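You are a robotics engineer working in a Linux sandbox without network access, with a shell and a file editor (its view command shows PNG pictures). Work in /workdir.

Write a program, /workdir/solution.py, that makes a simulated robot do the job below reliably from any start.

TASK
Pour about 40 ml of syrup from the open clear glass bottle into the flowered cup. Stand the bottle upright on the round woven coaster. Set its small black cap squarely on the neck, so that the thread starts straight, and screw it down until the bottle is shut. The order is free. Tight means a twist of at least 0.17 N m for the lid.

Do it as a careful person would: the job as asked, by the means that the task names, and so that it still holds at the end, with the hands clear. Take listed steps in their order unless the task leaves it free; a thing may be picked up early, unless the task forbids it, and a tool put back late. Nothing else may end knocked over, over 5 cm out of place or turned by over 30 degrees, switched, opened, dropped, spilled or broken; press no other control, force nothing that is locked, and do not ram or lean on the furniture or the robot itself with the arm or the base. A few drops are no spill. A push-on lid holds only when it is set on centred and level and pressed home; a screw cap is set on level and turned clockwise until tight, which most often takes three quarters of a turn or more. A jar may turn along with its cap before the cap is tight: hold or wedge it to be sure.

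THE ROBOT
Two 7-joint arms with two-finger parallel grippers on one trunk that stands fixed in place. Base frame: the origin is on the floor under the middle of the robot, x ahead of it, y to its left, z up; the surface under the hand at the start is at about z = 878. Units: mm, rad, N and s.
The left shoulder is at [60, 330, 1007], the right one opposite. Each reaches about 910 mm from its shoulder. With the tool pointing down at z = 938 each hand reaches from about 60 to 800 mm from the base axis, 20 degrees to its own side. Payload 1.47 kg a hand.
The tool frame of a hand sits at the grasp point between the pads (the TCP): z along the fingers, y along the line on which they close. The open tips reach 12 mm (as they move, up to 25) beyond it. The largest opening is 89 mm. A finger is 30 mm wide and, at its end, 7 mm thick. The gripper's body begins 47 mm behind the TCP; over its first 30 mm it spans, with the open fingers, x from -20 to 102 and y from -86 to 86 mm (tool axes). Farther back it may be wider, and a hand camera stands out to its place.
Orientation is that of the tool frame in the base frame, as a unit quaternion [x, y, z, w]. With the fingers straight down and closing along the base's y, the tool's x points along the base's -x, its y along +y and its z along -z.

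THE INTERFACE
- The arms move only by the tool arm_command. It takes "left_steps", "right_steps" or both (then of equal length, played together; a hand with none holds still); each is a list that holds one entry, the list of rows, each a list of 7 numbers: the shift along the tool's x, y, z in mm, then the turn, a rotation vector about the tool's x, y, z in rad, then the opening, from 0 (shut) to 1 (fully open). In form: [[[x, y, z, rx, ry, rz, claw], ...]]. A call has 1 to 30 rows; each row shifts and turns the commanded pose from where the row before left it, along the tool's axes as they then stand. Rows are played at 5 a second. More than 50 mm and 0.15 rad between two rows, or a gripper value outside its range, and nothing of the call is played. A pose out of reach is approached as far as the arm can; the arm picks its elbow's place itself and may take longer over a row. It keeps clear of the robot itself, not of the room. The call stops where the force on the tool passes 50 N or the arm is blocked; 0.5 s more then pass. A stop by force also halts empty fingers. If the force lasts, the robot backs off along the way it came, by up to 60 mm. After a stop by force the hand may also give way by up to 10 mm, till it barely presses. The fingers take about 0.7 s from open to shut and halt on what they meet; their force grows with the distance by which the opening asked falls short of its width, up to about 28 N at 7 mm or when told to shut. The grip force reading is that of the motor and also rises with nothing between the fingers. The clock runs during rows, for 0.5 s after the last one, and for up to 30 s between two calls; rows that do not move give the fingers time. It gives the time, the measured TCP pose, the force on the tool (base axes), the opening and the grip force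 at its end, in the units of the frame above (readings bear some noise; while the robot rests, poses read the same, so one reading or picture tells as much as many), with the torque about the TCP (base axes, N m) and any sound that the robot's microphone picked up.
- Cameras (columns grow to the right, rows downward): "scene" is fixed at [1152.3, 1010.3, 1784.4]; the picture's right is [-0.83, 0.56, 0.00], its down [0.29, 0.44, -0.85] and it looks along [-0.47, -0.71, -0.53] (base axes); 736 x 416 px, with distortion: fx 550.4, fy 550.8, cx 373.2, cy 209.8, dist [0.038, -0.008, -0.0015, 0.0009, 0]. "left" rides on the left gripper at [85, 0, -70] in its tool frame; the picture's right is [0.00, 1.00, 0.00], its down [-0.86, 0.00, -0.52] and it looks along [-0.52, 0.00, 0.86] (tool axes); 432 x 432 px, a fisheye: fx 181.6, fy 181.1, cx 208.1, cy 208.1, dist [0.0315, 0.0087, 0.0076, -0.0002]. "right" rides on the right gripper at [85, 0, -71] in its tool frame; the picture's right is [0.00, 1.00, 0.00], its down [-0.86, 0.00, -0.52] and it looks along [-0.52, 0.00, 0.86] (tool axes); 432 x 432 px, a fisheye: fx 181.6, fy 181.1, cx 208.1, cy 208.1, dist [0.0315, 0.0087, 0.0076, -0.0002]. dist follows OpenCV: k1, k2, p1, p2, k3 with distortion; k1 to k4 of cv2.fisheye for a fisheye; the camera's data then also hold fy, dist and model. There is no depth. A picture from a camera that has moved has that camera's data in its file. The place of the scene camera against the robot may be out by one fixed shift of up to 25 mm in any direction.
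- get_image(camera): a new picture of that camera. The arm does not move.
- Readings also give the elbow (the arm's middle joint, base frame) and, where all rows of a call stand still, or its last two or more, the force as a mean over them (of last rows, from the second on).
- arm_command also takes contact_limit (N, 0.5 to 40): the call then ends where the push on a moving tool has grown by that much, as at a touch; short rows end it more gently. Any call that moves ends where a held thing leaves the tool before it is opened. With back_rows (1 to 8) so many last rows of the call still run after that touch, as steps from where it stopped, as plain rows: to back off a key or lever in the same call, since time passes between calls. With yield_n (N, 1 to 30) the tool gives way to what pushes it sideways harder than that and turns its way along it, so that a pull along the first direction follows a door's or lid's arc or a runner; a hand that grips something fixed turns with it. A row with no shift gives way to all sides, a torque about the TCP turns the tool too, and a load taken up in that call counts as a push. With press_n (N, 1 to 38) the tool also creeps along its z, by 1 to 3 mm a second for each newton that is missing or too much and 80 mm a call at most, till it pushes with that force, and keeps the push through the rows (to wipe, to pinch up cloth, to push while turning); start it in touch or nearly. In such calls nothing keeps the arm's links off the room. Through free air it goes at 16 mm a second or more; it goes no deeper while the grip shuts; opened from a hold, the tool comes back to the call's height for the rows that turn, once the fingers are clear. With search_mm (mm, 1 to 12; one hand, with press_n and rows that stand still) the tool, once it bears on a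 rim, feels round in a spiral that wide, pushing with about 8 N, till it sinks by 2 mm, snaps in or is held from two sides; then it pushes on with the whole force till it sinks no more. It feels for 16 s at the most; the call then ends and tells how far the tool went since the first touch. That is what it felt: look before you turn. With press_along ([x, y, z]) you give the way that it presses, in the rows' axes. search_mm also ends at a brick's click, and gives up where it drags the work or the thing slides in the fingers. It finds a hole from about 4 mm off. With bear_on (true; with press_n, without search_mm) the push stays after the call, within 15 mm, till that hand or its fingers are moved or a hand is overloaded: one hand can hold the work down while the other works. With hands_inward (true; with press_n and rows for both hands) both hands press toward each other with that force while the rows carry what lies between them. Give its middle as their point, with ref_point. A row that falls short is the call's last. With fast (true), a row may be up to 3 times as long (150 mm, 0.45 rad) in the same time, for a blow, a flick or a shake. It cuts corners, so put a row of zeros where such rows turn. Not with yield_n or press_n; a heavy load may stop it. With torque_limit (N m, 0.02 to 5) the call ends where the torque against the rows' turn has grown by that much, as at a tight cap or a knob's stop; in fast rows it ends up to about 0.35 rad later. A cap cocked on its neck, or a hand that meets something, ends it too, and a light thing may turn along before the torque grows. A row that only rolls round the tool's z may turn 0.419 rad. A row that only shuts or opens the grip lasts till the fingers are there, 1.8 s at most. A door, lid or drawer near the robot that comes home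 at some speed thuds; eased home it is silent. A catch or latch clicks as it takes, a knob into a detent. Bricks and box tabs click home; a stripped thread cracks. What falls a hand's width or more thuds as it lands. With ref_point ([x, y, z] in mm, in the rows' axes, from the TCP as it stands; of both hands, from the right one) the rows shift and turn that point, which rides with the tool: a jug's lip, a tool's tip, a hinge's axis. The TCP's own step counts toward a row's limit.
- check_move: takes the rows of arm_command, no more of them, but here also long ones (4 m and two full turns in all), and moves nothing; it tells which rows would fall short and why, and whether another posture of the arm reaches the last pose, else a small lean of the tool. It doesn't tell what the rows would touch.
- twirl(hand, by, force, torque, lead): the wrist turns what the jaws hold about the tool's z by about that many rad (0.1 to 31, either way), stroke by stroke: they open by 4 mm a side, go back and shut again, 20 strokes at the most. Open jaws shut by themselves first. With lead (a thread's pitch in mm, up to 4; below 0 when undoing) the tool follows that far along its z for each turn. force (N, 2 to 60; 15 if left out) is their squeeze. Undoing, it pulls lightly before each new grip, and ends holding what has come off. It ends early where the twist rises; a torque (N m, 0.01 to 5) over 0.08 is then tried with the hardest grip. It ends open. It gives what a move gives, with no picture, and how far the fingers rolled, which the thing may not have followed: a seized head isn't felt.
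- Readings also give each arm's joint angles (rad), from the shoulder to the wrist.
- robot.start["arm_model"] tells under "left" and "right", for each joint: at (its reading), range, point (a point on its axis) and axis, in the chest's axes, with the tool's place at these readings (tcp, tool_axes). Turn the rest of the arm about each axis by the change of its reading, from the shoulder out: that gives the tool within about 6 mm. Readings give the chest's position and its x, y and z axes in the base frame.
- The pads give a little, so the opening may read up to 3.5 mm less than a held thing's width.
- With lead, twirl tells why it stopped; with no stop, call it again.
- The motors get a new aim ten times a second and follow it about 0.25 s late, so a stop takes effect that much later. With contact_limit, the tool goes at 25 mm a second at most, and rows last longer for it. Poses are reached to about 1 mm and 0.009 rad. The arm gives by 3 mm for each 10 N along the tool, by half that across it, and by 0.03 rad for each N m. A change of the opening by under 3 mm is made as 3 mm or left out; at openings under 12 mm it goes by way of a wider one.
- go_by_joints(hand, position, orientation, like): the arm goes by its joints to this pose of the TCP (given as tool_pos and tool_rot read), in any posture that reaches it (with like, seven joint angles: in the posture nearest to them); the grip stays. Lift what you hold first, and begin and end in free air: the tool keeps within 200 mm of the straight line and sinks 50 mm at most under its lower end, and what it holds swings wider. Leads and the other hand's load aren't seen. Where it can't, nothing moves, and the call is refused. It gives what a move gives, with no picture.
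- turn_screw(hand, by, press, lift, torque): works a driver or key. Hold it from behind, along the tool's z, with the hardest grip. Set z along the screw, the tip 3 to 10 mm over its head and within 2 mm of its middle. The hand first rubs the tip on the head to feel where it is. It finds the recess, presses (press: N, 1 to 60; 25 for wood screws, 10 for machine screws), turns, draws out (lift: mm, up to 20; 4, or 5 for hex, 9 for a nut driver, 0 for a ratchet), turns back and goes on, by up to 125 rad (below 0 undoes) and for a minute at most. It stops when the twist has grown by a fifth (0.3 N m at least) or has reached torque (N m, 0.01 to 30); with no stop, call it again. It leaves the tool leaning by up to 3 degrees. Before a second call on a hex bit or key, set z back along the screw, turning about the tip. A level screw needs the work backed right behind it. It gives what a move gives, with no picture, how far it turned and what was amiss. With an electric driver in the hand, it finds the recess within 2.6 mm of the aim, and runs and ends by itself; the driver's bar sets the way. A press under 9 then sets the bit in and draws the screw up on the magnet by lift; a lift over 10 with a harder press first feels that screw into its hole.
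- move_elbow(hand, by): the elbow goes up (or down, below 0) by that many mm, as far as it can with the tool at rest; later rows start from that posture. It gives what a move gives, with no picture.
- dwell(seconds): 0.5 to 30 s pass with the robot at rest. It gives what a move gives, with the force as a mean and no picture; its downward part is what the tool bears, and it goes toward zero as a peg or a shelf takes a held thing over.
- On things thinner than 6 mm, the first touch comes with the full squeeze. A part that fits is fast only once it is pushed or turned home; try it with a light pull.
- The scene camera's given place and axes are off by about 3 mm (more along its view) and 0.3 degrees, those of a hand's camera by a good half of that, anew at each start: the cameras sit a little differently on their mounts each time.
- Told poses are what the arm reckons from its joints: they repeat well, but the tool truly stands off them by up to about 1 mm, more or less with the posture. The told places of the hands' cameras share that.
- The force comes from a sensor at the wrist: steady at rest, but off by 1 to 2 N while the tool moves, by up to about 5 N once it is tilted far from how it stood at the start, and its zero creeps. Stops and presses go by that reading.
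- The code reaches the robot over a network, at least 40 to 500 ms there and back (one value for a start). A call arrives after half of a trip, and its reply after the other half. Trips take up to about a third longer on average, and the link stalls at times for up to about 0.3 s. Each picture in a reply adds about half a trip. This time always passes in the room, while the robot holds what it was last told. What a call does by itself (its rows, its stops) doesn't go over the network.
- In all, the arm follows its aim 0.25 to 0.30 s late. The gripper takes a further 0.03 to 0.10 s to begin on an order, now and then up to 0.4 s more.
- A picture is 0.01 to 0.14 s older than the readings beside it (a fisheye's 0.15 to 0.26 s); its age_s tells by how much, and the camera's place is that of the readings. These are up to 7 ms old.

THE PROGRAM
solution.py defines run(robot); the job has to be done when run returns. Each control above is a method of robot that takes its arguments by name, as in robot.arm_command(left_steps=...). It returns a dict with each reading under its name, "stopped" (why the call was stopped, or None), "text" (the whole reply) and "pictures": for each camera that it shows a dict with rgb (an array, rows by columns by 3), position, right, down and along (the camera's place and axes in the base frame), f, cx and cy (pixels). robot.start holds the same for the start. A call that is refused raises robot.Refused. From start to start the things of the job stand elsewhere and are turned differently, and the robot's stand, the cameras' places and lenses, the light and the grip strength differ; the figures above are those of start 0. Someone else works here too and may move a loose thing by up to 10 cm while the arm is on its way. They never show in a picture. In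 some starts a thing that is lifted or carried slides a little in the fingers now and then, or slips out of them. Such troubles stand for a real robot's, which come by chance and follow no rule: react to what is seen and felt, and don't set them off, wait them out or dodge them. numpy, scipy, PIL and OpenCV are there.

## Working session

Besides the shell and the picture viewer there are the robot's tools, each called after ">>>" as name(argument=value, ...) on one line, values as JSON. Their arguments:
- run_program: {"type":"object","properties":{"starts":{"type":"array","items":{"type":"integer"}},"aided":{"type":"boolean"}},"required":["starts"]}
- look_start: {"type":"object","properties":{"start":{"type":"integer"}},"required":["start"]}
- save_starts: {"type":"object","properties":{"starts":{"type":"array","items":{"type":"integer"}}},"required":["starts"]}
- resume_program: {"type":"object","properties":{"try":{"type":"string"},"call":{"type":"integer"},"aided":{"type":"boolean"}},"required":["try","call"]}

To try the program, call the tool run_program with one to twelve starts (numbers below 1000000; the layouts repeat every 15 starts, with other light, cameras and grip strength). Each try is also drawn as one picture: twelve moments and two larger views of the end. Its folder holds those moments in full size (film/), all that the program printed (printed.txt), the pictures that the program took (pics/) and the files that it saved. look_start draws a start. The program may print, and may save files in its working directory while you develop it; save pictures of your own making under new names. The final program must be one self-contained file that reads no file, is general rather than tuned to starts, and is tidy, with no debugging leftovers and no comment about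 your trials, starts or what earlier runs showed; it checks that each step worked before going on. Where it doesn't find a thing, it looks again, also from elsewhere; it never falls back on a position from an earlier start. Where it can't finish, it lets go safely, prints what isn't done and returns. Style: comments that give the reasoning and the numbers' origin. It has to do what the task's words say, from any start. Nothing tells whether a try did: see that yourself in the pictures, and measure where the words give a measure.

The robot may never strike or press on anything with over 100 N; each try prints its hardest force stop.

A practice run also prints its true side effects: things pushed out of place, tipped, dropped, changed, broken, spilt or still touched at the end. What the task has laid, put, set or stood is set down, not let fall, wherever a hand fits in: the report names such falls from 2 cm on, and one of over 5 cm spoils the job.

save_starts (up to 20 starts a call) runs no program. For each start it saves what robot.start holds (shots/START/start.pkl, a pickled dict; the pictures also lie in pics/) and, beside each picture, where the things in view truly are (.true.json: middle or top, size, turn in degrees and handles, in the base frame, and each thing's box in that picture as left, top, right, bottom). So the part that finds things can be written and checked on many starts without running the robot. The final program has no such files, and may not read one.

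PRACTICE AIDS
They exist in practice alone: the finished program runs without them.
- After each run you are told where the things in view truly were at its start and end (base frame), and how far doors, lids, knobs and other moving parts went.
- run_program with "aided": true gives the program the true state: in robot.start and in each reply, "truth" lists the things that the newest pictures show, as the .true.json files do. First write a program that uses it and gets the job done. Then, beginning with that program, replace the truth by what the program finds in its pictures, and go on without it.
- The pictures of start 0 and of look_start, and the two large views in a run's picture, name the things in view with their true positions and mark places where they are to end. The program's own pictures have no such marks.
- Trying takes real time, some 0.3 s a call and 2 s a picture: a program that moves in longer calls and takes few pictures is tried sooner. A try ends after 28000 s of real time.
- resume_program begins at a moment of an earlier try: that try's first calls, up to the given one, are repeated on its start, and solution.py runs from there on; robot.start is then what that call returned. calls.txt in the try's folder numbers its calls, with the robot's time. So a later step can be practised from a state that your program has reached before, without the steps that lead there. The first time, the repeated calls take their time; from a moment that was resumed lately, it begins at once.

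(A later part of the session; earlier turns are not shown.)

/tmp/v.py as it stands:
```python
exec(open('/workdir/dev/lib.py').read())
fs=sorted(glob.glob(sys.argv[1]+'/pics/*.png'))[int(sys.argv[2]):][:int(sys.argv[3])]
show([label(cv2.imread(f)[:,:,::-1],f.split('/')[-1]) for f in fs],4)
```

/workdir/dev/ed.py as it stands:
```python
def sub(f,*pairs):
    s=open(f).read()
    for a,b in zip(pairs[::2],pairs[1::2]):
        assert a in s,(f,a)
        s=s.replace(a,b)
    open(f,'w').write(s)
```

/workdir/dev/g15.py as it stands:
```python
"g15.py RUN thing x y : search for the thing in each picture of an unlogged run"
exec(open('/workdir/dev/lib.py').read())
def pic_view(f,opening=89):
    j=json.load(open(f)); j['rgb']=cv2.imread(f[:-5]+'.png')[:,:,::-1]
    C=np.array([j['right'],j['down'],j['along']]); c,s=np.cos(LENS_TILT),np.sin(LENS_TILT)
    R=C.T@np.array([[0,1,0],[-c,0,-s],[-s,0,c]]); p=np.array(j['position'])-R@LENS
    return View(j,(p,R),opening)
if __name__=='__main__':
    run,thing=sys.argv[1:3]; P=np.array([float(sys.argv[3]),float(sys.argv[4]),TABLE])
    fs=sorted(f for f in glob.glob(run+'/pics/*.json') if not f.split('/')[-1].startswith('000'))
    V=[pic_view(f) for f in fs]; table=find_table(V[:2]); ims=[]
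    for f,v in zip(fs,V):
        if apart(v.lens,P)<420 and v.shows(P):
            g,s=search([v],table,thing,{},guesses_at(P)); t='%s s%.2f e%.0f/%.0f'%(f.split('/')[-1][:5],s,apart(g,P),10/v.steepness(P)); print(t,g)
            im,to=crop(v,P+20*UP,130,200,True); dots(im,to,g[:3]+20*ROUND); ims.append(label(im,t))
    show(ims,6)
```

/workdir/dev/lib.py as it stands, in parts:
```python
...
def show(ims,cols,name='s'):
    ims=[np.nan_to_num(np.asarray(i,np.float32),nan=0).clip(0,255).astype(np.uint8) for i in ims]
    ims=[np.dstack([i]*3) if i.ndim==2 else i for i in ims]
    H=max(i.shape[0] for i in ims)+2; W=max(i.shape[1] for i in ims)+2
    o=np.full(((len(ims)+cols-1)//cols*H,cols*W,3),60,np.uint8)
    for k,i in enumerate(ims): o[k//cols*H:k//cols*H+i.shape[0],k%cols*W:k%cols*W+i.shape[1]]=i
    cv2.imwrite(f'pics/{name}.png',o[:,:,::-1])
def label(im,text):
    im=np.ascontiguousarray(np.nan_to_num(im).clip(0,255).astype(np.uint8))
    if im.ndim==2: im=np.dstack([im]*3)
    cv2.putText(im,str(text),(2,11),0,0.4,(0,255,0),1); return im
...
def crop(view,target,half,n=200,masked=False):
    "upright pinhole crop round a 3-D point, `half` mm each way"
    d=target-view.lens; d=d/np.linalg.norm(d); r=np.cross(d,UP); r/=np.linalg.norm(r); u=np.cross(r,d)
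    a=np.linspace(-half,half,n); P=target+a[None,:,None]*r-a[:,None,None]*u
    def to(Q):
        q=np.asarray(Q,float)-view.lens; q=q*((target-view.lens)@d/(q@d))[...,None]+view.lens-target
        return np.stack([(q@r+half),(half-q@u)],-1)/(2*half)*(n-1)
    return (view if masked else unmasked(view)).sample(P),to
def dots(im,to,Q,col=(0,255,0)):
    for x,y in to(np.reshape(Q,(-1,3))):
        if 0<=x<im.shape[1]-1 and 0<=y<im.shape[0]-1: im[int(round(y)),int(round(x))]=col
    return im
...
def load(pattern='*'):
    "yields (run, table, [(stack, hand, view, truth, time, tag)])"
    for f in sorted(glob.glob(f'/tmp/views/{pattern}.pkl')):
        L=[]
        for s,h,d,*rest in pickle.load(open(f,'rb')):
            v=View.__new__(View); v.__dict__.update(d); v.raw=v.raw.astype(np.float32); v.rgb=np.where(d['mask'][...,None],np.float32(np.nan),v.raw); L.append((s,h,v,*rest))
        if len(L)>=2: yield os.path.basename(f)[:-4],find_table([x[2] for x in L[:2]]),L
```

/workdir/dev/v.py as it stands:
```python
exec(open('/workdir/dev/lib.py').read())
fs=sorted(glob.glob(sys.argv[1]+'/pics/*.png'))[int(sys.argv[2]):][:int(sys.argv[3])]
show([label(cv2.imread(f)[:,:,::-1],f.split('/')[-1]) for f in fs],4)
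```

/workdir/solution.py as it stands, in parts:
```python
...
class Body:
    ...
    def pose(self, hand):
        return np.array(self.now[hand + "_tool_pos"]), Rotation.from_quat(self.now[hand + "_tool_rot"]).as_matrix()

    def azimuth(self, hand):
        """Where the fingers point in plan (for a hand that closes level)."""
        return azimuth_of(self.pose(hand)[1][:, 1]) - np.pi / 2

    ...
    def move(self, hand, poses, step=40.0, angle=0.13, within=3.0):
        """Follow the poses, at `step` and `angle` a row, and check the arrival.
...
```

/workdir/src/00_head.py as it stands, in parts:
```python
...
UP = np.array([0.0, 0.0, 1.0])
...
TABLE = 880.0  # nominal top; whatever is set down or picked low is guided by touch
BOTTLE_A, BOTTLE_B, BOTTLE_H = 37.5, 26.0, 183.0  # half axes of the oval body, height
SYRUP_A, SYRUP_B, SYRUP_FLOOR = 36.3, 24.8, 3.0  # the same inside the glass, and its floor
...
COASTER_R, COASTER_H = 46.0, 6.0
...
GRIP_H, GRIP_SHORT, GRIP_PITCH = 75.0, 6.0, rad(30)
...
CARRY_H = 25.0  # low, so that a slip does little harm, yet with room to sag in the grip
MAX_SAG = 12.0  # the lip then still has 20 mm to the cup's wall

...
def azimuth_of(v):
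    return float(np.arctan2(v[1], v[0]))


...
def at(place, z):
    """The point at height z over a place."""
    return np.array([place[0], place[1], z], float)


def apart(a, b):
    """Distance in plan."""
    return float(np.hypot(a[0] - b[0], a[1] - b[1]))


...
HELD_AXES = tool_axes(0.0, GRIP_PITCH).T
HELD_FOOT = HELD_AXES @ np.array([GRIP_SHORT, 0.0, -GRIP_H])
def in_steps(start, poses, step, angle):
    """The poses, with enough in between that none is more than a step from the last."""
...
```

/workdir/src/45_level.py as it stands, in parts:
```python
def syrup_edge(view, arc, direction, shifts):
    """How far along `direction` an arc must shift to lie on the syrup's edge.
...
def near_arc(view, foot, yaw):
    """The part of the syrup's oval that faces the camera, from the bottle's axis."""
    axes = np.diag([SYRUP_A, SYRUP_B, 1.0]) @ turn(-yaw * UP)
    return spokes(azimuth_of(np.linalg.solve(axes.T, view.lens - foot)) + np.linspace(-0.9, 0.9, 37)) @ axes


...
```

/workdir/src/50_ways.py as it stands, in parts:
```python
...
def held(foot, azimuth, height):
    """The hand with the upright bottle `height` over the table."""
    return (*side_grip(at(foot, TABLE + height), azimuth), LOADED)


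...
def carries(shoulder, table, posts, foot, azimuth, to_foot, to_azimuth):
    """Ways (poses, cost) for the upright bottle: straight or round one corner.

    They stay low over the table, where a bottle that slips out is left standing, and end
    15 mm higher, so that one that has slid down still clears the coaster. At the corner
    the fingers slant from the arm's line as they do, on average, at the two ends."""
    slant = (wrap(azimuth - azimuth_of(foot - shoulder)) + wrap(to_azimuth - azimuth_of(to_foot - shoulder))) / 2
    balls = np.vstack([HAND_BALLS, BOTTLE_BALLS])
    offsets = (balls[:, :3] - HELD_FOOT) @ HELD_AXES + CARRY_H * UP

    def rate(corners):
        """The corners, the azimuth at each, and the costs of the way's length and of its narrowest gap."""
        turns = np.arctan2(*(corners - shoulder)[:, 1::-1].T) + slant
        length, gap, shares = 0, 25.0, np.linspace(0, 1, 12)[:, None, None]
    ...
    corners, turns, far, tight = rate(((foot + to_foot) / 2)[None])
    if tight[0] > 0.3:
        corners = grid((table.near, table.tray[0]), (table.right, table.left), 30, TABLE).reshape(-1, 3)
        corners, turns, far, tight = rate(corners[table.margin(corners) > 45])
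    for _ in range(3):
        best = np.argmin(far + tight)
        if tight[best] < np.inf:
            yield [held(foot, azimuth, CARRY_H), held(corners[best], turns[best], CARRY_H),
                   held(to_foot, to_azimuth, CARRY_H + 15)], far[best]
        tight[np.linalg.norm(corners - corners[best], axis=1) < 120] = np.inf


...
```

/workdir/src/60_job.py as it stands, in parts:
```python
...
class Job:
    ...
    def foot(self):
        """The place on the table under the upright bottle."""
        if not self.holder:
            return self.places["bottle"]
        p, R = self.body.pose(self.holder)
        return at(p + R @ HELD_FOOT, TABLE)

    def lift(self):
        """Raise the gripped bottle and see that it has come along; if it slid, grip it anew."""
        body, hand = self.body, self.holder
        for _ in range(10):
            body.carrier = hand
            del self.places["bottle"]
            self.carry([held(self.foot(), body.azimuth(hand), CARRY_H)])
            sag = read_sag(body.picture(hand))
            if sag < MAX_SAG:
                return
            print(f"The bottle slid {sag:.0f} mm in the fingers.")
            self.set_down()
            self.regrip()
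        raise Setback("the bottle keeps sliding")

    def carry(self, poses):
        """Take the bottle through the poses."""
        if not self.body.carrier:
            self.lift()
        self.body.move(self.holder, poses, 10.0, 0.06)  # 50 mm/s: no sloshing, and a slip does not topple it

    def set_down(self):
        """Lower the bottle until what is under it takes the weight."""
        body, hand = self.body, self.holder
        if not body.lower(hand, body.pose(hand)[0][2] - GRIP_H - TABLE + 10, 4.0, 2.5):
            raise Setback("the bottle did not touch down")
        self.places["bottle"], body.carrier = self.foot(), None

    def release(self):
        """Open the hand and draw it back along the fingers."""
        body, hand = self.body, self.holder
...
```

```bash
cd /workdir; cat > dev/g16.py <<'EOF'
"sag in all pictures of a hand that holds the bottle up (unlogged runs)"
exec(open('/workdir/dev/g15.py').read().split("if __name__")[0])
ims=[]
for run in sorted(sum((glob.glob(p) for p in sys.argv[1:]),[])):
    out=[]
    for f in sorted(glob.glob(run+'/pics/*.json')):
        if f.split('/')[-1].startswith('000'): continue
        j=json.load(open(f))
        if not(j['position'][2]<965 and abs(j['along'][2])<0.06): continue
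        v=pic_view(f,50); p,R=v.tool_pose; h=(p+R@HELD_FOOT)[2]-TABLE
        floor = p + R @ HELD_FOOT + SYRUP_FLOOR * UP
        arc = near_arc(v, floor, azimuth_of(R @ HELD_AXES[:, 0]))
        s=syrup_edge(v, floor + arc, -UP, np.arange(-12, h + 8, 0.25)); out.append('%s h%.0f s%.1f'%(f.split('/')[-1][:5],h,s))
        if h>32 and abs(s)>3: im,to=crop(v,floor,70,200,True); dots(im,to,floor+arc-s*UP); ims.append(label(im,run[-6:]+' '+out[-1]))
    print(run[5:],' | '.join(out))
if ims: show(ims,6)
EOF
python3 dev/g16.py 'runs/031*' 'runs/03[5-8]*'
```

```text
031_start1002 056_r h25 s-0.5 | 092_l h24 s-0.1 | 118_l h24 s-0.1 | 143_l h25 s0.2 | 180_l h24 s0.6 | 240_l h25 s0.3 | 243_l h40 s0.9
031_start1005 059_l h24 s-0.4 | 094_l h25 s0.3 | 117_l h25 s0.5 | 142_l h25 s-0.7 | 175_l h25 s0.1 | 238_l h25 s0.1 | 241_l h39 s-0.5
031_start1007 050_r h24 s-0.2 | 088_l h24 s1.0 | 111_l h25 s-0.1 | 137_l h25 s-0.6 | 169_l h25 s-0.5 | 228_l h24 s-0.3 | 231_l h39 s0.1
031_start1009 053_l h26 s18.3 | 067_l h25 s0.4 | 109_l h25 s-0.6 | 132_l h24 s-0.3 | 157_l h24 s-1.0 | 193_l h25 s-1.6 | 252_l h26 s25.6 | 264_l h25 s-0.4 | 267_l h40 s-0.7
031_start1011 050_l h25 s0.5 | 076_l h24 s0.2 | 103_l h24 s-0.1 | 137_l h25 s-0.9 | 196_l h25 s1.0 | 199_l h39 s1.1
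031_start1013 055_r h24 s-3.2 | 098_l h24 s-0.5 | 122_l h24 s1.5 | 147_l h24 s0.5 | 195_l h25 s-0.5 | 256_l h25 s-1.3 | 259_l h39 s-0.9
035_start2002 052_r h25 s-0.4 | 089_l h25 s0.4 | 113_l h24 s1.0 | 138_l h24 s0.3 | 170_l h25 s-0.8 | 228_l h25 s0.1 | 232_l h39 s0.2
035_start2003 056_r h25 s-2.6 | 097_l h25 s-0.5 | 120_l h24 s-0.4 | 145_l h24 s-0.5 | 189_l h25 s-1.3 | 245_l h24 s-0.5 | 248_l h40 s-0.7
035_start2005 050_r h25 s0.5 | 094_l h25 s-0.8 | 118_l h24 s-1.1 | 143_l h24 s-0.9 | 175_l h25 s-0.6 | 232_l h24 s-0.8 | 236_l h40 s-0.5
035_start2007 071_r h25 s0.4 | 106_l h25 s24.0 | 118_l h24 s0.0 | 142_l h24 s-0.3 | 168_l h26 s21.1 | 180_l h24 s-0.9 | 216_l h25 s19.3 | 228_l h25 s-1.6 | 286_l h25 s5.4 | 290_l h40 s5.3
035_start2009 052_l h24 s-2.2 | 092_l h24 s1.3 | 115_l h25 s0.7 | 140_l h24 s1.2 | 173_l h25 s0.1 | 231_l h25 s1.2 | 236_l h40 s1.0
035_start2011 049_l h24 s1.1 | 075_l h25 s-0.2 | 102_l h25 s0.4 | 136_l h24 s0.1 | 193_l h25 s-0.0 | 196_l h40 s0.1
036_start2013 056_r h26 s0.3 | 093_l h25 s-0.4 | 119_l h25 s0.9 | 144_l h25 s0.7 | 181_l h25 s0.7 | 240_l h24 s-1.0 | 244_l h39 s-1.0
036_start2014 053_l h24 s-2.4 | 095_l h25 s1.0 | 118_l h25 s1.7 | 143_l h26 s1.2 | 180_l h24 s2.1 | 237_l h25 s1.7 | 241_l h40 s1.5
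036_start2015 056_r h24 s-1.5 | 098_l h24 s1.4 | 121_l h25 s0.2 | 146_l h25 s-0.4 | 178_l h25 s-0.1 | 237_l h25 s1.5 | 240_l h40 s3.1
036_start2016 049_l h25 s-1.6 | 075_l h25 s-1.6 | 114_l h25 s-1.6 | 177_l h25 s-1.2 | 182_l h40 s-1.4
036_start2019 055_r h25 s-2.9 | 092_l h25 s-0.6 | 115_l h24 s-1.1 | 140_l h25 s-0.8 | 173_l h24 s-1.1 | 229_l h25 s-1.1 | 233_l h40 s-1.4
036_start2021 057_l h25 s0.7 | 082_l h24 s0.2 | 109_l h24 s0.5 | 135_l h25 s-0.2 | 168_l h25 s0.6 | 227_l h25 s0.9 | 230_l h40 s0.9
036_start2023 050_l h24 s-0.3 | 076_l h25 s0.6 | 103_l h25 s0.4 | 141_l h24 s0.7 | 201_l h24 s0.3 | 204_l h40 s0.1
036_start2025 059_l h24 s-1.2 | 085_l h25 s0.1 | 111_l h24 s-1.0 | 144_l h25 s-0.3 | 206_l h25 s0.2 | 209_l h40 s0.3
036_start2027 051_r h25 s-1.3 | 088_l h27 s25.3 | 100_l h25 s1.1 | 123_l h25 s-0.7 | 148_l h24 s-0.6 | 181_l h26 s21.1 | 192_l h24 s-0.6 | 248_l h24 s-1.9 | 252_l h40 s-1.7
037_start3001 052_l h24 s1.5 | 079_l h24 s0.2 | 106_l h24 s0.6 | 140_l h24 s1.1 | 198_l h24 s1.5 | 201_l h38 s1.6
037_start3002 056_r h24 s1.2 | 094_l h25 s-4.1 | 117_l h24 s-0.9 | 142_l h24 s-1.3 | 174_l h25 s0.2 | 231_l h25 s0.4 | 235_l h40 s0.5
037_start3003 057_r h25 s1.1 | 094_l h24 s0.5 | 117_l h25 s0.4 | 142_l h25 s-0.6 | 175_l h24 s0.1 | 231_l h25 s0.2 | 236_l h38 s0.1
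037_start3004 053_l h24 s-3.1 | 095_l h24 s-0.8 | 119_l h24 s-0.1 | 144_l h24 s-0.4 | 169_l h24 s-0.8 | 205_l h25 s-1.1 | 264_l h24 s-0.3 | 267_l h40 s-0.1
037_start3005 081_r h25 s-1.1 | 118_l h24 s0.9 | 141_l h25 s0.1 | 165_l h24 s-0.4 | 197_l h25 s0.1 | 255_l h25 s-0.3 | 258_l h39 s0.1
037_start3006 050_l h24 s0.3 | 076_l h24 s1.2 | 116_l h23 s0.1 | 175_l h24 s0.5 | 178_l h38 s3.8
037_start3007 053_r h25 s-0.8 | 090_l h24 s-0.9 | 113_l h25 s-0.8 | 138_l h25 s-0.7 | 171_l h25 s-0.7 | 227_l h24 s-0.0 | 231_l h39 s-0.2
037_start3008 056_r h25 s-3.7 | 095_l h24 s-0.6 | 118_l h25 s-0.9 | 143_l h24 s-1.3 | 189_l h24 s-1.0 | 247_l h25 s0.1 | 250_l h40 s0.0
037_start3009 056_r h25 s-2.9 | 094_l h24 s0.6 | 117_l h25 s-0.6 | 142_l h24 s0.2 | 175_l h25 s-0.2 | 232_l h25 s-0.3 | 236_l h39 s-0.1
037_start3010 049_r h24 s0.1 | 092_l h24 s1.2 | 118_l h24 s0.4 | 143_l h24 s0.2 | 175_l h24 s-0.3 | 231_l h25 s-0.2 | 235_l h39 s-0.3
037_start3011 057_l h24 s-1.3 | 082_l h25 s15.8 | 095_l h25 s-1.5 | 122_l h24 s2.8 | 155_l h25 s-1.2 | 216_l h24 s-1.6 | 219_l h40 s-1.2
037_start3012 055_r h25 s-1.8 | 091_l h24 s1.2 | 116_l h23 s2.1 | 141_l h25 s0.0 | 178_l h25 s-0.5 | 238_l h25 s0.2 | 241_l h41 s0.5
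038_start107699 055_l h24 s-3.4 | 095_l h24 s-0.7 | 118_l h24 s-0.8 | 143_l h25 s-0.8 | 175_l h24 s-0.7 | 231_l h25 s0.2 | 236_l h41 s0.1
038_start118276 066_l h25 s0.1 | 091_l h25 s-0.1 | 117_l h26 s-0.2 | 150_l h25 s0.0 | 208_l h25 s-0.7 | 213_l h41 s5.1
038_start129853 050_l h25 s20.5 | 064_l h24 s0.5 | 090_l h25 s-0.6 | 116_l h25 s0.7 | 154_l h24 s0.9 | 213_l h25 s0.5 | 217_l h40 s-0.1
038_start3013 050_l h24 s0.3 | 076_l h26 s-0.2 | 103_l h25 s-0.5 | 141_l h25 s0.0 | 198_l h25 s1.8 | 202_l h40 s1.5
038_start3014 055_l h25 s-1.9 | 095_l h25 s-0.4 | 118_l h25 s-0.4 | 151_l h25 s-0.6 | 208_l h25 s1.5 | 213_l h41 s1.3
038_start3015 059_l h24 s-1.6 | 098_l h25 s-1.0 | 122_l h24 s-0.8 | 147_l h24 s0.2 | 180_l h25 s0.0 | 242_l h25 s-1.3 | 245_l h40 s-1.3
038_start41237 058_r h25 s-0.9 | 095_l h24 s0.6 | 118_l h25 s1.1 | 144_l h24 s0.1 | 176_l h24 s1.2 | 232_l h25 s-0.5 | 236_l h39 s-0.3
038_start52814 053_l h25 s-1.8 | 093_l h25 s2.1 | 116_l h24 s2.9 | 141_l h25 s1.9 | 174_l h25 s8.1 | 231_l h24 s1.0 | 236_l h42 s8.3
038_start63391 051_l h25 s0.4 | 077_l h24 s0.0 | 104_l h24 s-0.1 | 138_l h24 s0.2 | 196_l h25 s-1.4 | 199_l h39 s-1.3
038_start74968 066_l h27 s23.5 | 079_l h27 s25.7 | 092_l h24 s1.2 | 117_l h24 s0.9 | 142_l h25 s-0.2 | 179_l h24 s1.1 | 237_l h25 s0.7 | 241_l h40 s0.3
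038_start85545 060_l h24 s-0.4 | 099_l h25 s-0.5 | 124_l h24 s-1.2 | 149_l h24 s-0.4 | 181_l h24 s-1.4 | 243_l h25 s1.2 | 246_l h39 s1.2
038_start96122 051_r h24 s-0.6 | 090_l h24 s-1.1 | 114_l h25 s24.6 | 126_l h24 s-1.2 | 151_l h24 s-0.2 | 184_l h25 s-0.5 | 240_l h25 s-0.9 | 244_l h39 s21.9 | 283_l h25 s18.8 | 297_l h25 s-1.8 | 300_l h40 s-2.2
```

```bash
cd /workdir; cat > /tmp/e.py <<'EOF'
import sys; sys.path.insert(0,'dev')
from ed import sub
sub('src/50_ways.py',
'''    They stay low over the table, where a bottle that slips out is left standing, and end
    15 mm higher, so that one that has slid down still clears the coaster. At the corner
    the fingers slant from the arm's line as they do, on average, at the two ends."""''',
'''    They stay low over the table, where a bottle that slips out is left standing. At the
    corner the fingers slant from the arm's line as they do, on average, at the two ends."""''',
'held(to_foot, to_azimuth, CARRY_H + 15)]','held(to_foot, to_azimuth, CARRY_H)]')
sub('src/60_job.py',
'''            self.carry([held(self.foot(), body.azimuth(hand), CARRY_H)])
''','''            body.move(hand, [held(self.foot(), body.azimuth(hand), CARRY_H)], *CARRY_PACE)
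''',
'''        """Take the bottle through the poses."""
        if not self.body.carrier:
            self.lift()
        self.body.move(self.holder, poses, 10.0, 0.06)  # 50 mm/s: no sloshing, and a slip does not topple it
''','''        """Take the bottle through the poses.

        It may have slid down to the table on the way, and would then sweep the coaster
        along. So from 30 mm before the coaster on it goes 15 mm higher."""
        body, hand = self.body, self.holder
        if not body.carrier:
            self.lift()
        way, lowest = [], TABLE
        for p, R, _ in in_steps(body.pose(hand), poses, *CARRY_PACE):
            if apart(p, self.places["coaster"]) < COASTER_R + BOTTLE_A + 30:
                lowest = TABLE + GRIP_H + CARRY_H + 15
            way.append((at(p, max(p[2], lowest)), R))
        body.move(hand, way, *CARRY_PACE)
''')
sub('src/00_head.py',
'''MAX_SAG =''','''CARRY_PACE = 10.0, 0.06  # mm and rad a row: no sloshing, and a slip does not topple it
MAX_SAG =''')
EOF
python3 /tmp/e.py; dev/build.sh; awk 'length>120' solution.py | wc -l; dev/f2.sh '[0,1,2,3]' '[7,8,9,10]' '[0]'; grep -n "def in_steps" -A12 src/00_head.py
```

```text
0
0 0 None cpu 14 sim 286 pics 32 5  r90 []  Done.
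1 0 None cpu 16 sim 256 pics 32 5  r90 []  Done.
2 0 None cpu 33 sim 297 pics 37 6  r90 []  Done.
3 0 None cpu 33 sim 322 pics 37 6  r90 []  Done.
7 0 None cpu 35 sim 304 pics 37 6  r90 []  Done.
8 0 None cpu 50 sim 330 pics 40 6  r90 []  Done.
9 0 None cpu 33 sim 295 pics 37 6  r90 []  Done.
10 0 None cpu 36 sim 293 pics 37 6  r90 []  Done.
150:def in_steps(start, poses, step, angle):
151-    """The poses, with enough in between that none is more than a step from the last."""
152-    (p0, R0), out = start, []
153-    for p1, R1, *rest in poses:
154-        w = turn_between(R0, R1)
155-        n = max(1, int(np.ceil(max(np.linalg.norm(p1 - p0) / step, np.linalg.norm(w) / angle))))
156-        shares = np.arange(1, n + 1) / n
157-        for share, R in zip(shares, R0 @ turn(shares[:, None] * w)):
158-            out.append((p0 + (p1 - p0) * share, R, *rest))
159-        p0, R0 = p1, R1
160-    return out
161-
```

>>> run_program(starts=[96122,140430,151007,161584,172161,182738,193315,203892,214469,225046,235623,246200])

```text
start 96122: the program ran to its end; ended at 430 s after 250 calls; force stops 0; side effects: none; picture: runs/039_start96122/film.png
truly, at the start (base frame, mm): syrup bottle middle [856.0, -224.0, 971.0], turned -128.0 degrees; floral cup middle [665.0, 177.0, 914.0], turned 126.0 degrees; woven coaster middle [467.0, -85.0, 883.0], turned 22.0 degrees; lid middle [630.0, -200.0, 891.0], turned -90.0 degrees
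truly, at the end (base frame, mm): syrup bottle middle [466.0, -84.0, 977.0], turned 175.0 degrees; floral cup middle [665.0, 177.0, 914.0], turned 126.0 degrees; woven coaster middle [467.0, -85.0, 883.0], turned 22.0 degrees; lid middle [466.0, -84.0, 1061.0], turned 39.0 degrees
truly, parts that move: salt mill top turns from 0 (shut) to 360 (open) degrees: 0 at the start, 0 to 0 on the way, 0 at the end; turntable turns from 0 (shut) to 360 (open) degrees: 0 at the start, 0 to 0 on the way, 0 at the end
0.0 ml poured, 89.8 ml left.
34.1 ml poured, 55.7 ml left.
39.5 ml poured, 50.3 ml left.
The bottle slid 19 mm in the fingers.
Setback: the left hand did not arrive (stopped in row 19 (left hand): the held thing left the tool; the commanded pose is now the measured one).
The cap is tight after 218 degrees.
Done.

start 140430: the program ran to its end; ended at 340 s after 183 calls; force stops 0; side effects: none; picture: runs/039_start140430/film.png
truly, at the start (base frame, mm): syrup bottle middle [902.0, 121.0, 971.0], turned -55.0 degrees; floral cup middle [458.0, 348.0, 914.0], turned 83.0 degrees; woven coaster middle [361.0, -11.0, 883.0], turned 139.0 degrees; lid middle [530.0, 0.0, 891.0], turned -90.0 degrees
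truly, at the end (base frame, mm): syrup bottle middle [361.0, -14.0, 977.0], turned -100.0 degrees; floral cup middle [458.0, 348.0, 914.0], turned 83.0 degrees; woven coaster middle [361.0, -11.0, 883.0], turned 139.0 degrees; lid middle [361.0, -14.0, 1061.0], turned -8.0 degrees
truly, parts that move: salt mill top turns from 0 (shut) to 360 (open) degrees: 0 at the start, 0 to 0 on the way, 0 at the end; turntable turns from 0 (shut) to 360 (open) degrees: 0 at the start, 0 to 0 on the way, 0 at the end
0.0 ml poured, 97.8 ml left.
34.1 ml poured, 63.7 ml left.
39.3 ml poured, 58.5 ml left.
The cap is tight after 229 degrees.
Done.

start 151007: the program ran to its end; ended at 492 s after 264 calls; force stops 0; side effects: none; picture: runs/039_start151007/film.png
truly, at the start (base frame, mm): syrup bottle middle [856.0, -224.0, 971.0], turned -128.0 degrees; floral cup middle [665.0, 177.0, 914.0], turned 126.0 degrees; woven coaster middle [467.0, -85.0, 883.0], turned 22.0 degrees
truly, at the end (base frame, mm): syrup bottle middle [471.0, -86.0, 977.0], turned 139.0 degrees; floral cup middle [665.0, 177.0, 914.0], turned 126.0 degrees; woven coaster middle [467.0, -85.0, 883.0], turned 22.0 degrees; lid middle [471.0, -86.0, 1061.0], turned 20.0 degrees
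truly, parts that move: salt mill top turns from 0 (shut) to 360 (open) degrees: 0 at the start, 0 to 0 on the way, 0 at the end; turntable turns from 0 (shut) to 360 (open) degrees: 0 at the start, 0 to 0 on the way, 0 at the end
The bottle slid 22 mm in the fingers.
0.0 ml poured, 105.9 ml left.
The bottle slid 30 mm in the fingers.
The bottle slid 29 mm in the fingers.
The bottle slid 20 mm in the fingers.
The bottle slid 29 mm in the fingers.
34.8 ml poured, 71.1 ml left.
39.4 ml poured, 66.5 ml left.
The cap is tight after 253 degrees.
Done.

start 161584: the program ran to its end; ended at 387 s after 210 calls; force stops 0; side effects: none; picture: runs/039_start161584/film.png
truly, at the start (base frame, mm): syrup bottle middle [832.0, 92.0, 971.0], turned -126.0 degrees; floral cup middle [575.0, 110.0, 914.0], turned 125.0 degrees; woven coaster middle [374.0, 65.0, 883.0], turned -99.0 degrees; lid middle [530.0, 0.0, 891.0], turned -90.0 degrees
truly, at the end (base frame, mm): syrup bottle middle [373.0, 69.0, 977.0], turned -96.0 degrees; floral cup middle [575.0, 110.0, 914.0], turned 125.0 degrees; woven coaster middle [374.0, 65.0, 883.0], turned -99.0 degrees; lid middle [373.0, 69.0, 1061.0], turned -17.0 degrees
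truly, parts that move: salt mill top turns from 0 (shut) to 360 (open) degrees: 0 at the start, 0 to 0 on the way, 0 at the end; turntable turns from 0 (shut) to 360 (open) degrees: 0 at the start, 0 to 0 on the way, 0 at the end
0.0 ml poured, 110.5 ml left.
31.5 ml poured, 78.9 ml left.
39.7 ml poured, 70.8 ml left.
The cap is tight after 254 degrees.
Done.

start 172161: the program ran to its end; ended at 363 s after 207 calls; force stops 0; side effects: none; picture: runs/039_start172161/film.png
truly, at the start (base frame, mm): syrup bottle middle [494.0, -184.0, 971.0], turned -52.0 degrees; floral cup middle [697.0, 186.0, 914.0], turned 41.0 degrees; woven coaster middle [515.0, 24.0, 883.0], turned 5.0 degrees
truly, at the end (base frame, mm): syrup bottle middle [511.0, 23.0, 977.0], turned 24.0 degrees; floral cup middle [697.0, 186.0, 914.0], turned 41.0 degrees; woven coaster middle [515.0, 24.0, 883.0], turned 5.0 degrees; lid middle [511.0, 23.0, 1061.0], turned 69.0 degrees
truly, parts that move: salt mill top turns from 0 (shut) to 360 (open) degrees: 0 at the start, 0 to 0 on the way, 0 at the end; turntable turns from 0 (shut) to 360 (open) degrees: 0 at the start, 0 to 0 on the way, 0 at the end
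0.0 ml poured, 99.3 ml left.
30.6 ml poured, 68.7 ml left.
37.2 ml poured, 62.1 ml left.
39.0 ml poured, 60.2 ml left.
The cap is tight after 239 degrees.
Done.

start 182738: the program ran to its end; ended at 506 s after 231 calls; force stops 0; side effects: none; picture: runs/039_start182738/film.png
truly, at the start (base frame, mm): syrup bottle middle [771.0, -39.0, 971.0], turned -71.0 degrees; floral cup middle [678.0, 75.0, 914.0], turned 99.0 degrees; woven coaster middle [347.0, -55.0, 883.0], turned 137.0 degrees; lid middle [530.0, -100.0, 891.0], turned -90.0 degrees
truly, at the end (base frame, mm): syrup bottle middle [351.0, -58.0, 977.0], turned -45.0 degrees; floral cup middle [678.0, 75.0, 914.0], turned 99.0 degrees; woven coaster middle [347.0, -55.0, 883.0], turned 137.0 degrees; lid middle [351.0, -58.0, 1061.0], turned -68.0 degrees
truly, parts that move: salt mill top turns from 0 (shut) to 360 (open) degrees: 0 at the start, 0 to 0 on the way, 0 at the end; turntable turns from 0 (shut) to 360 (open) degrees: 0 at the start, 0 to 0 on the way, 0 at the end
0.0 ml poured, 97.2 ml left.
36.6 ml poured, 60.6 ml left.
37.6 ml poured, 59.6 ml left.
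The cap is tight after 303 degrees.
Done.

start 193315: the program ran to its end; ended at 456 s after 246 calls; force stops 0; side effects: none; picture: runs/039_start193315/film.png
truly, at the start (base frame, mm): syrup bottle middle [683.0, -347.0, 971.0], turned -133.0 degrees; floral cup middle [589.0, 69.0, 914.0], turned -60.0 degrees; woven coaster middle [392.0, -112.0, 883.0], turned 84.0 degrees; lid middle [580.0, -200.0, 891.0], turned -90.0 degrees
truly, at the end (base frame, mm): syrup bottle middle [388.0, -117.0, 977.0], turned -116.0 degrees; floral cup middle [589.0, 69.0, 914.0], turned -60.0 degrees; woven coaster middle [392.0, -112.0, 883.0], turned 84.0 degrees; lid middle [388.0, -117.0, 1061.0], turned -12.0 degrees
The bottle slid 24 mm in the fingers.
The bottle slid 22 mm in the fingers.
0.0 ml poured, 90.8 ml left.
33.2 ml poured, 57.7 ml left.
37.2 ml poured, 53.6 ml left.
39.3 ml poured, 51.5 ml left.
The cap is tight after 248 degrees.
Done.

start 203892: the program ran to its end; ended at 449 s after 224 calls; force stops 0; side effects: none; picture: runs/039_start203892/film.png
truly, at the start (base frame, mm): syrup bottle middle [779.0, -60.0, 971.0], turned 80.0 degrees; floral cup middle [677.0, 31.0, 914.0], turned 0.0 degrees; woven coaster middle [412.0, -125.0, 883.0], turned -135.0 degrees; lid middle [580.0, -150.0, 891.0], turned -90.0 degrees
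truly, at the end (base frame, mm): syrup bottle middle [410.0, -128.0, 977.0], turned 50.0 degrees; floral cup middle [677.0, 31.0, 914.0], turned 0.0 degrees; woven coaster middle [412.0, -125.0, 883.0], turned -135.0 degrees; lid middle [410.0, -128.0, 1061.0], turned 1.0 degrees
truly, parts that move: salt mill top turns from 0 (shut) to 360 (open) degrees: 0 at the start, 0 to 0 on the way, 0 at the end; turntable turns from 0 (shut) to 360 (open) degrees: 0 at the start, 0 to 0 on the way, 0 at the end
0.0 ml poured, 88.6 ml left.
30.9 ml poured, 57.6 ml left.
39.1 ml poured, 49.5 ml left.
The cap is tight after 248 degrees.
The bottle slid 22 mm in the fingers.
Done.

start 214469: the program ran to its end; ended at 440 s after 233 calls; force stops 0; side effects: none; picture: runs/039_start214469/film.png
truly, at the start (base frame, mm): syrup bottle middle [766.0, 144.0, 971.0], turned 75.0 degrees; floral cup middle [643.0, 332.0, 914.0], turned 123.0 degrees; woven coaster middle [461.0, 115.0, 883.0], turned -45.0 degrees; lid middle [580.0, -100.0, 891.0], turned -90.0 degrees
truly, at the end (base frame, mm): syrup bottle middle [460.0, 114.0, 977.0], turned 51.0 degrees; floral cup middle [643.0, 332.0, 914.0], turned 123.0 degrees; woven coaster middle [461.0, 115.0, 883.0], turned -45.0 degrees; lid middle [460.0, 114.0, 1061.0], turned 108.0 degrees
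truly, parts that move: salt mill top turns from 0 (shut) to 360 (open) degrees: 0 at the start, 0 to 0 on the way, 0 at the end; turntable turns from 0 (shut) to 360 (open) degrees: 0 at the start, 0 to 0 on the way, 0 at the end
The bottle slid 21 mm in the fingers.
The bottle slid 27 mm in the fingers.
0.0 ml poured, 113.4 ml left.
The bottle slid 24 mm in the fingers.
38.8 ml poured, 74.6 ml left.
The cap is tight after 219 degrees.
Done.

start 225046: the program ran to its end; ended at 372 s after 203 calls; force stops 0; side effects: none; picture: runs/039_start225046/film.png
truly, at the start (base frame, mm): syrup bottle middle [497.0, -187.0, 971.0], turned -42.0 degrees; floral cup middle [685.0, -103.0, 914.0], turned 57.0 degrees; woven coaster middle [415.0, 110.0, 883.0], turned -76.0 degrees; lid middle [580.0, -200.0, 891.0], turned -90.0 degrees
truly, at the end (base frame, mm): syrup bottle middle [419.0, 111.0, 977.0], turned 73.0 degrees; floral cup middle [685.0, -103.0, 914.0], turned 57.0 degrees; woven coaster middle [415.0, 110.0, 883.0], turned -76.0 degrees; lid middle [419.0, 111.0, 1061.0], turned 162.0 degrees
truly, parts that move: salt mill top turns from 0 (shut) to 360 (open) degrees: 0 at the start, 0 to 0 on the way, 0 at the end
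0.0 ml poured, 98.5 ml left.
34.2 ml poured, 64.3 ml left.
37.8 ml poured, 60.6 ml left.
The cap is tight after 221 degrees.
Done.

start 235623: the program ran to its end; ended at 416 s after 213 calls; force stops 0; side effects: none; picture: runs/039_start235623/film.png
truly, at the start (base frame, mm): syrup bottle middle [790.0, -97.0, 971.0], turned 46.0 degrees; floral cup middle [398.0, 112.0, 914.0], turned -109.0 degrees; woven coaster middle [665.0, -8.0, 883.0], turned -152.0 degrees; lid middle [580.0, -150.0, 891.0], turned -90.0 degrees
truly, at the end (base frame, mm): syrup bottle middle [666.0, -9.0, 977.0], turned 16.0 degrees; floral cup middle [398.0, 112.0, 914.0], turned -109.0 degrees; woven coaster middle [665.0, -8.0, 883.0], turned -152.0 degrees
truly, parts that move: salt mill top turns from 0 (shut) to 360 (open) degrees: 0 at the start, 0 to 0 on the way, 0 at the end; turntable turns from 0 (shut) to 360 (open) degrees: 0 at the start, 0 to 0 on the way, 0 at the end
0.0 ml poured, 109.3 ml left.
32.3 ml poured, 77.0 ml left.
40.3 ml poured, 69.1 ml left.
The cap is tight after 249 degrees.
Done.

start 246200: the program ran to its end; ended at 466 s after 244 calls; force stops 0; side effects: none; picture: runs/039_start246200/film.png
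truly, at the start (base frame, mm): syrup bottle middle [886.0, -114.0, 971.0], turned 138.0 degrees; floral cup middle [749.0, 176.0, 914.0], turned -148.0 degrees; woven coaster middle [355.0, 168.0, 883.0], turned 62.0 degrees; lid middle [530.0, -100.0, 891.0], turned -90.0 degrees
truly, at the end (base frame, mm): syrup bottle middle [356.0, 163.0, 977.0], turned 65.0 degrees; floral cup middle [789.0, 242.0, 914.0], turned -150.0 degrees; woven coaster middle [355.0, 168.0, 883.0], turned 62.0 degrees; lid middle [356.0, 162.0, 1061.0], turned -15.0 degrees
truly, parts that move: salt mill top turns from 0 (shut) to 360 (open) degrees: 0 at the start, 0 to 0 on the way, 0 at the end; turntable turns from 0 (shut) to 360 (open) degrees: 0 at the start, 0 to 0 on the way, 0 at the end
0.0 ml poured, 91.4 ml left.
Setback: the cup is not under the lip.
-0.1 ml poured, 91.5 ml left.
34.0 ml poured, 57.4 ml left.
39.7 ml poured, 51.6 ml left.
The cap is tight after 271 degrees.
Done.
```

```bash
cd /workdir; python3 dev/g16.py 'runs/039_start96122' runs/039_start151007; ls runs/039_start96122/pics/*.png | xargs -n1 basename | tr '\n' ' ' | sed 's/.png//g'; echo;  ls runs/039_start246200/pics/*.png | xargs -n1 basename | tr '\n' ' ' | sed 's/.png//g'; python3 dev/v.py runs/039_start96122 26 8
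```

```text
039_start151007 056_r h25 s-0.1 | 093_l h24 s21.9 | 105_l h24 s-0.5 | 128_l h28 s29.9 | 140_l h27 s29.0 | 152_l h25 s20.3 | 164_l h27 s29.2 | 176_l h25 s-0.4 | 201_l h24 s0.5 | 232_l h25 s0.2 | 289_l h24 s1.1 | 292_l h41 s1.1
039_start96122 049_r h24 s-0.9 | 086_l h24 s-0.2 | 109_l h24 s-0.4 | 135_l h24 s-0.9 | 167_l h25 s19.1 | 179_l h24 s-0.7 | 218_l h24 s0.4 | 273_l h25 s-1.2 | 277_l h39 s-1.3
000_left 000_right 000_scene 006_left 012_right 020_right 025_right 030_right 038_right 042_right 049_right 062_right 067_right 075_left 079_left 086_left 097_left 100_left 103_left 109_left 113_right 122_left 126_left 129_left 135_left 138_right 148_left 151_left 154_left 161_right 167_left 174_left 179_left 192_right 196_right 200_right 208_left 211_left 218_left 227_left 233_right 241_right 248_right 252_right 267_right 273_left 277_left 282_left 
000_left 000_right 000_scene 006_left 012_right 020_right 025_right 032_right 044_right 048_right 055_right 068_right 076_right 087_left 090_left 097_left 108_left 111_left 114_left 120_left 124_right 129_right 144_left 148_left 151_left 156_left 160_right 169_left 172_left 175_left 181_left 184_right 193_left 196_left 199_left 206_right 212_left 221_left 228_right 235_right 243_right 246_right 261_right 269_left 273_left 278_left 
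```

View /workdir/pics/s.png

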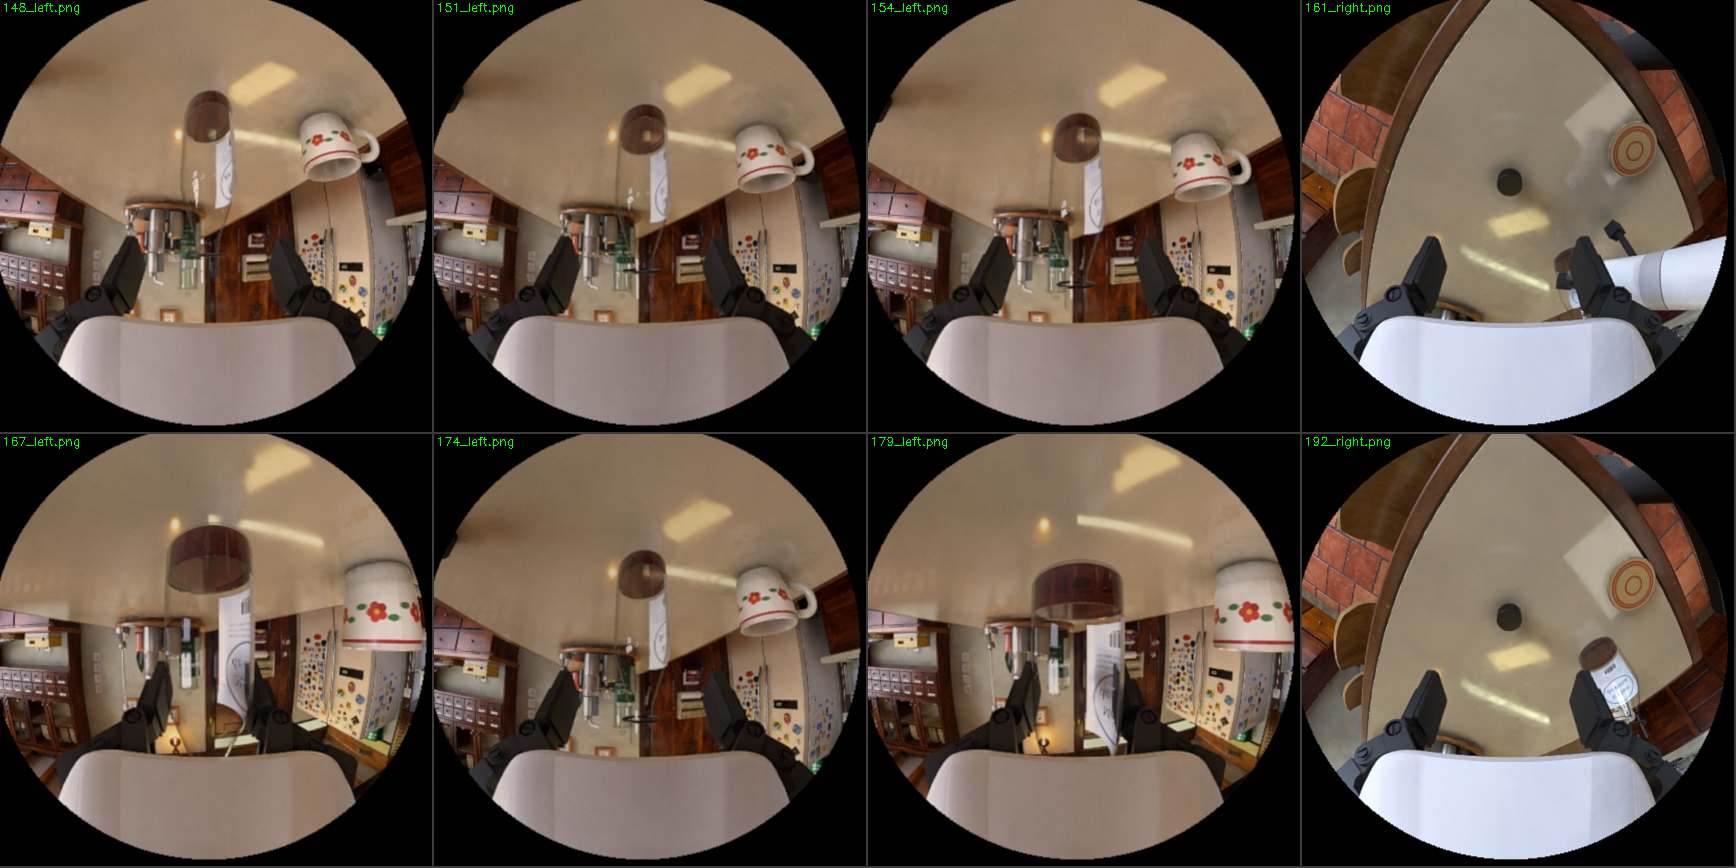

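View /workdir/runs/039_start246200/film.png

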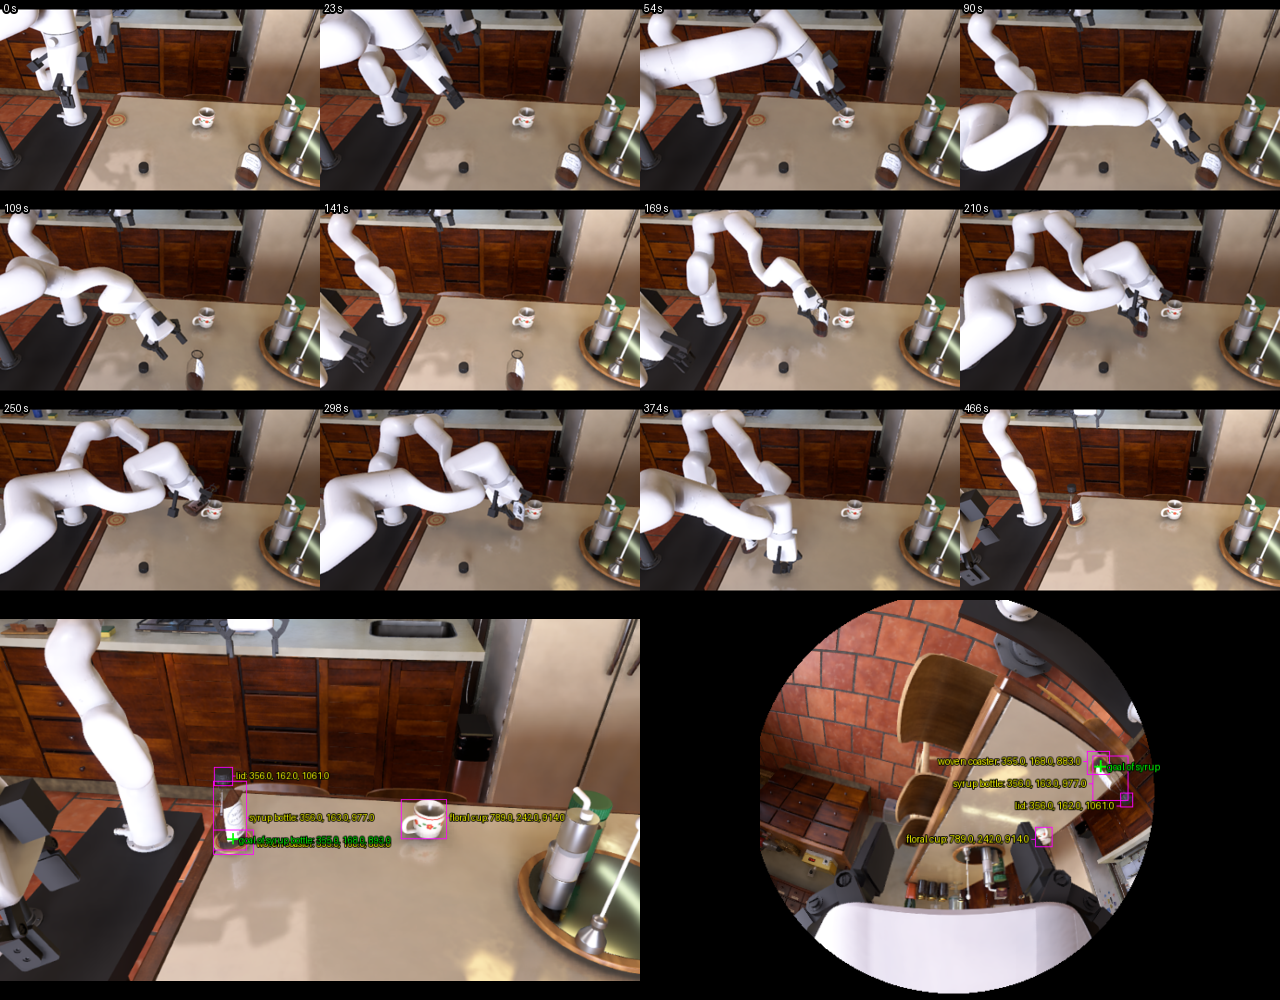

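```bash
cd /workdir; python3 dev/v.py runs/039_start246200 15 8; for k in 097_left 108_left 111_left 114_left 120_left 124_right; do python3 -c "
import json;j=json.load(open('runs/039_start246200/pics/$k.json'));print('$k',j['position'],j['along'])"; done; sed -n 84,118p runs/039_start246200/calls.txt | paste - - - -; ls runs/039_start246200/film
```

```text
097_left [670.9, -56.2, 940.9] [0.363, -0.9314, 0.0236]
108_left [544.6, 216.2, 1036.8] [0.6195, -0.7475, -0.2395]
111_left [544.1, 215.8, 1022.5] [0.6261, -0.742, -0.2398]
114_left [544.1, 216.0, 1008.4] [0.6265, -0.7426, -0.2366]
120_left [581.1, 170.4, 939.7] [0.6457, -0.7633, 0.0221]
124_right [587.5, -140.1, 1136.4] [0.4569, 0.8282, -0.3244]
84 179.3 s arm_command	85 180.2 s arm_command	86 181.3 s dwell	87 181.5 s get_image
88 183.1 s arm_command	89 184.2 s dwell	90 184.3 s get_image	91 185.9 s arm_command
92 187.1 s dwell	93 187.2 s get_image	94 189.6 s arm_command	95 191.4 s arm_command
96 192.7 s arm_command	97 193.8 s dwell	98 194.0 s get_image	99 198.5 s arm_command
100 199.6 s dwell	101 199.8 s get_image	102 205.4 s arm_command	103 206.8 s check_move
104 208.7 s arm_command	105 209.8 s dwell	106 209.9 s get_image	107 210.2 s check_move
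108 214.5 s arm_command	109 215.4 s arm_command	110 216.4 s check_move	111 218.8 s arm_command
112 222.1 s arm_command	113 223.6 s check_move	114 227.9 s arm_command	115 229.2 s arm_command
116 230.5 s arm_command	117 231.3 s arm_command	118 232.6 s dwell	
00_0s.png
01_23s.png
02_54s.png
03_90s.png
04_109s.png
05_141s.png
06_169s.png
07_210s.png
08_250s.png
09_298s.png
10_374s.png
11_466s.png
```

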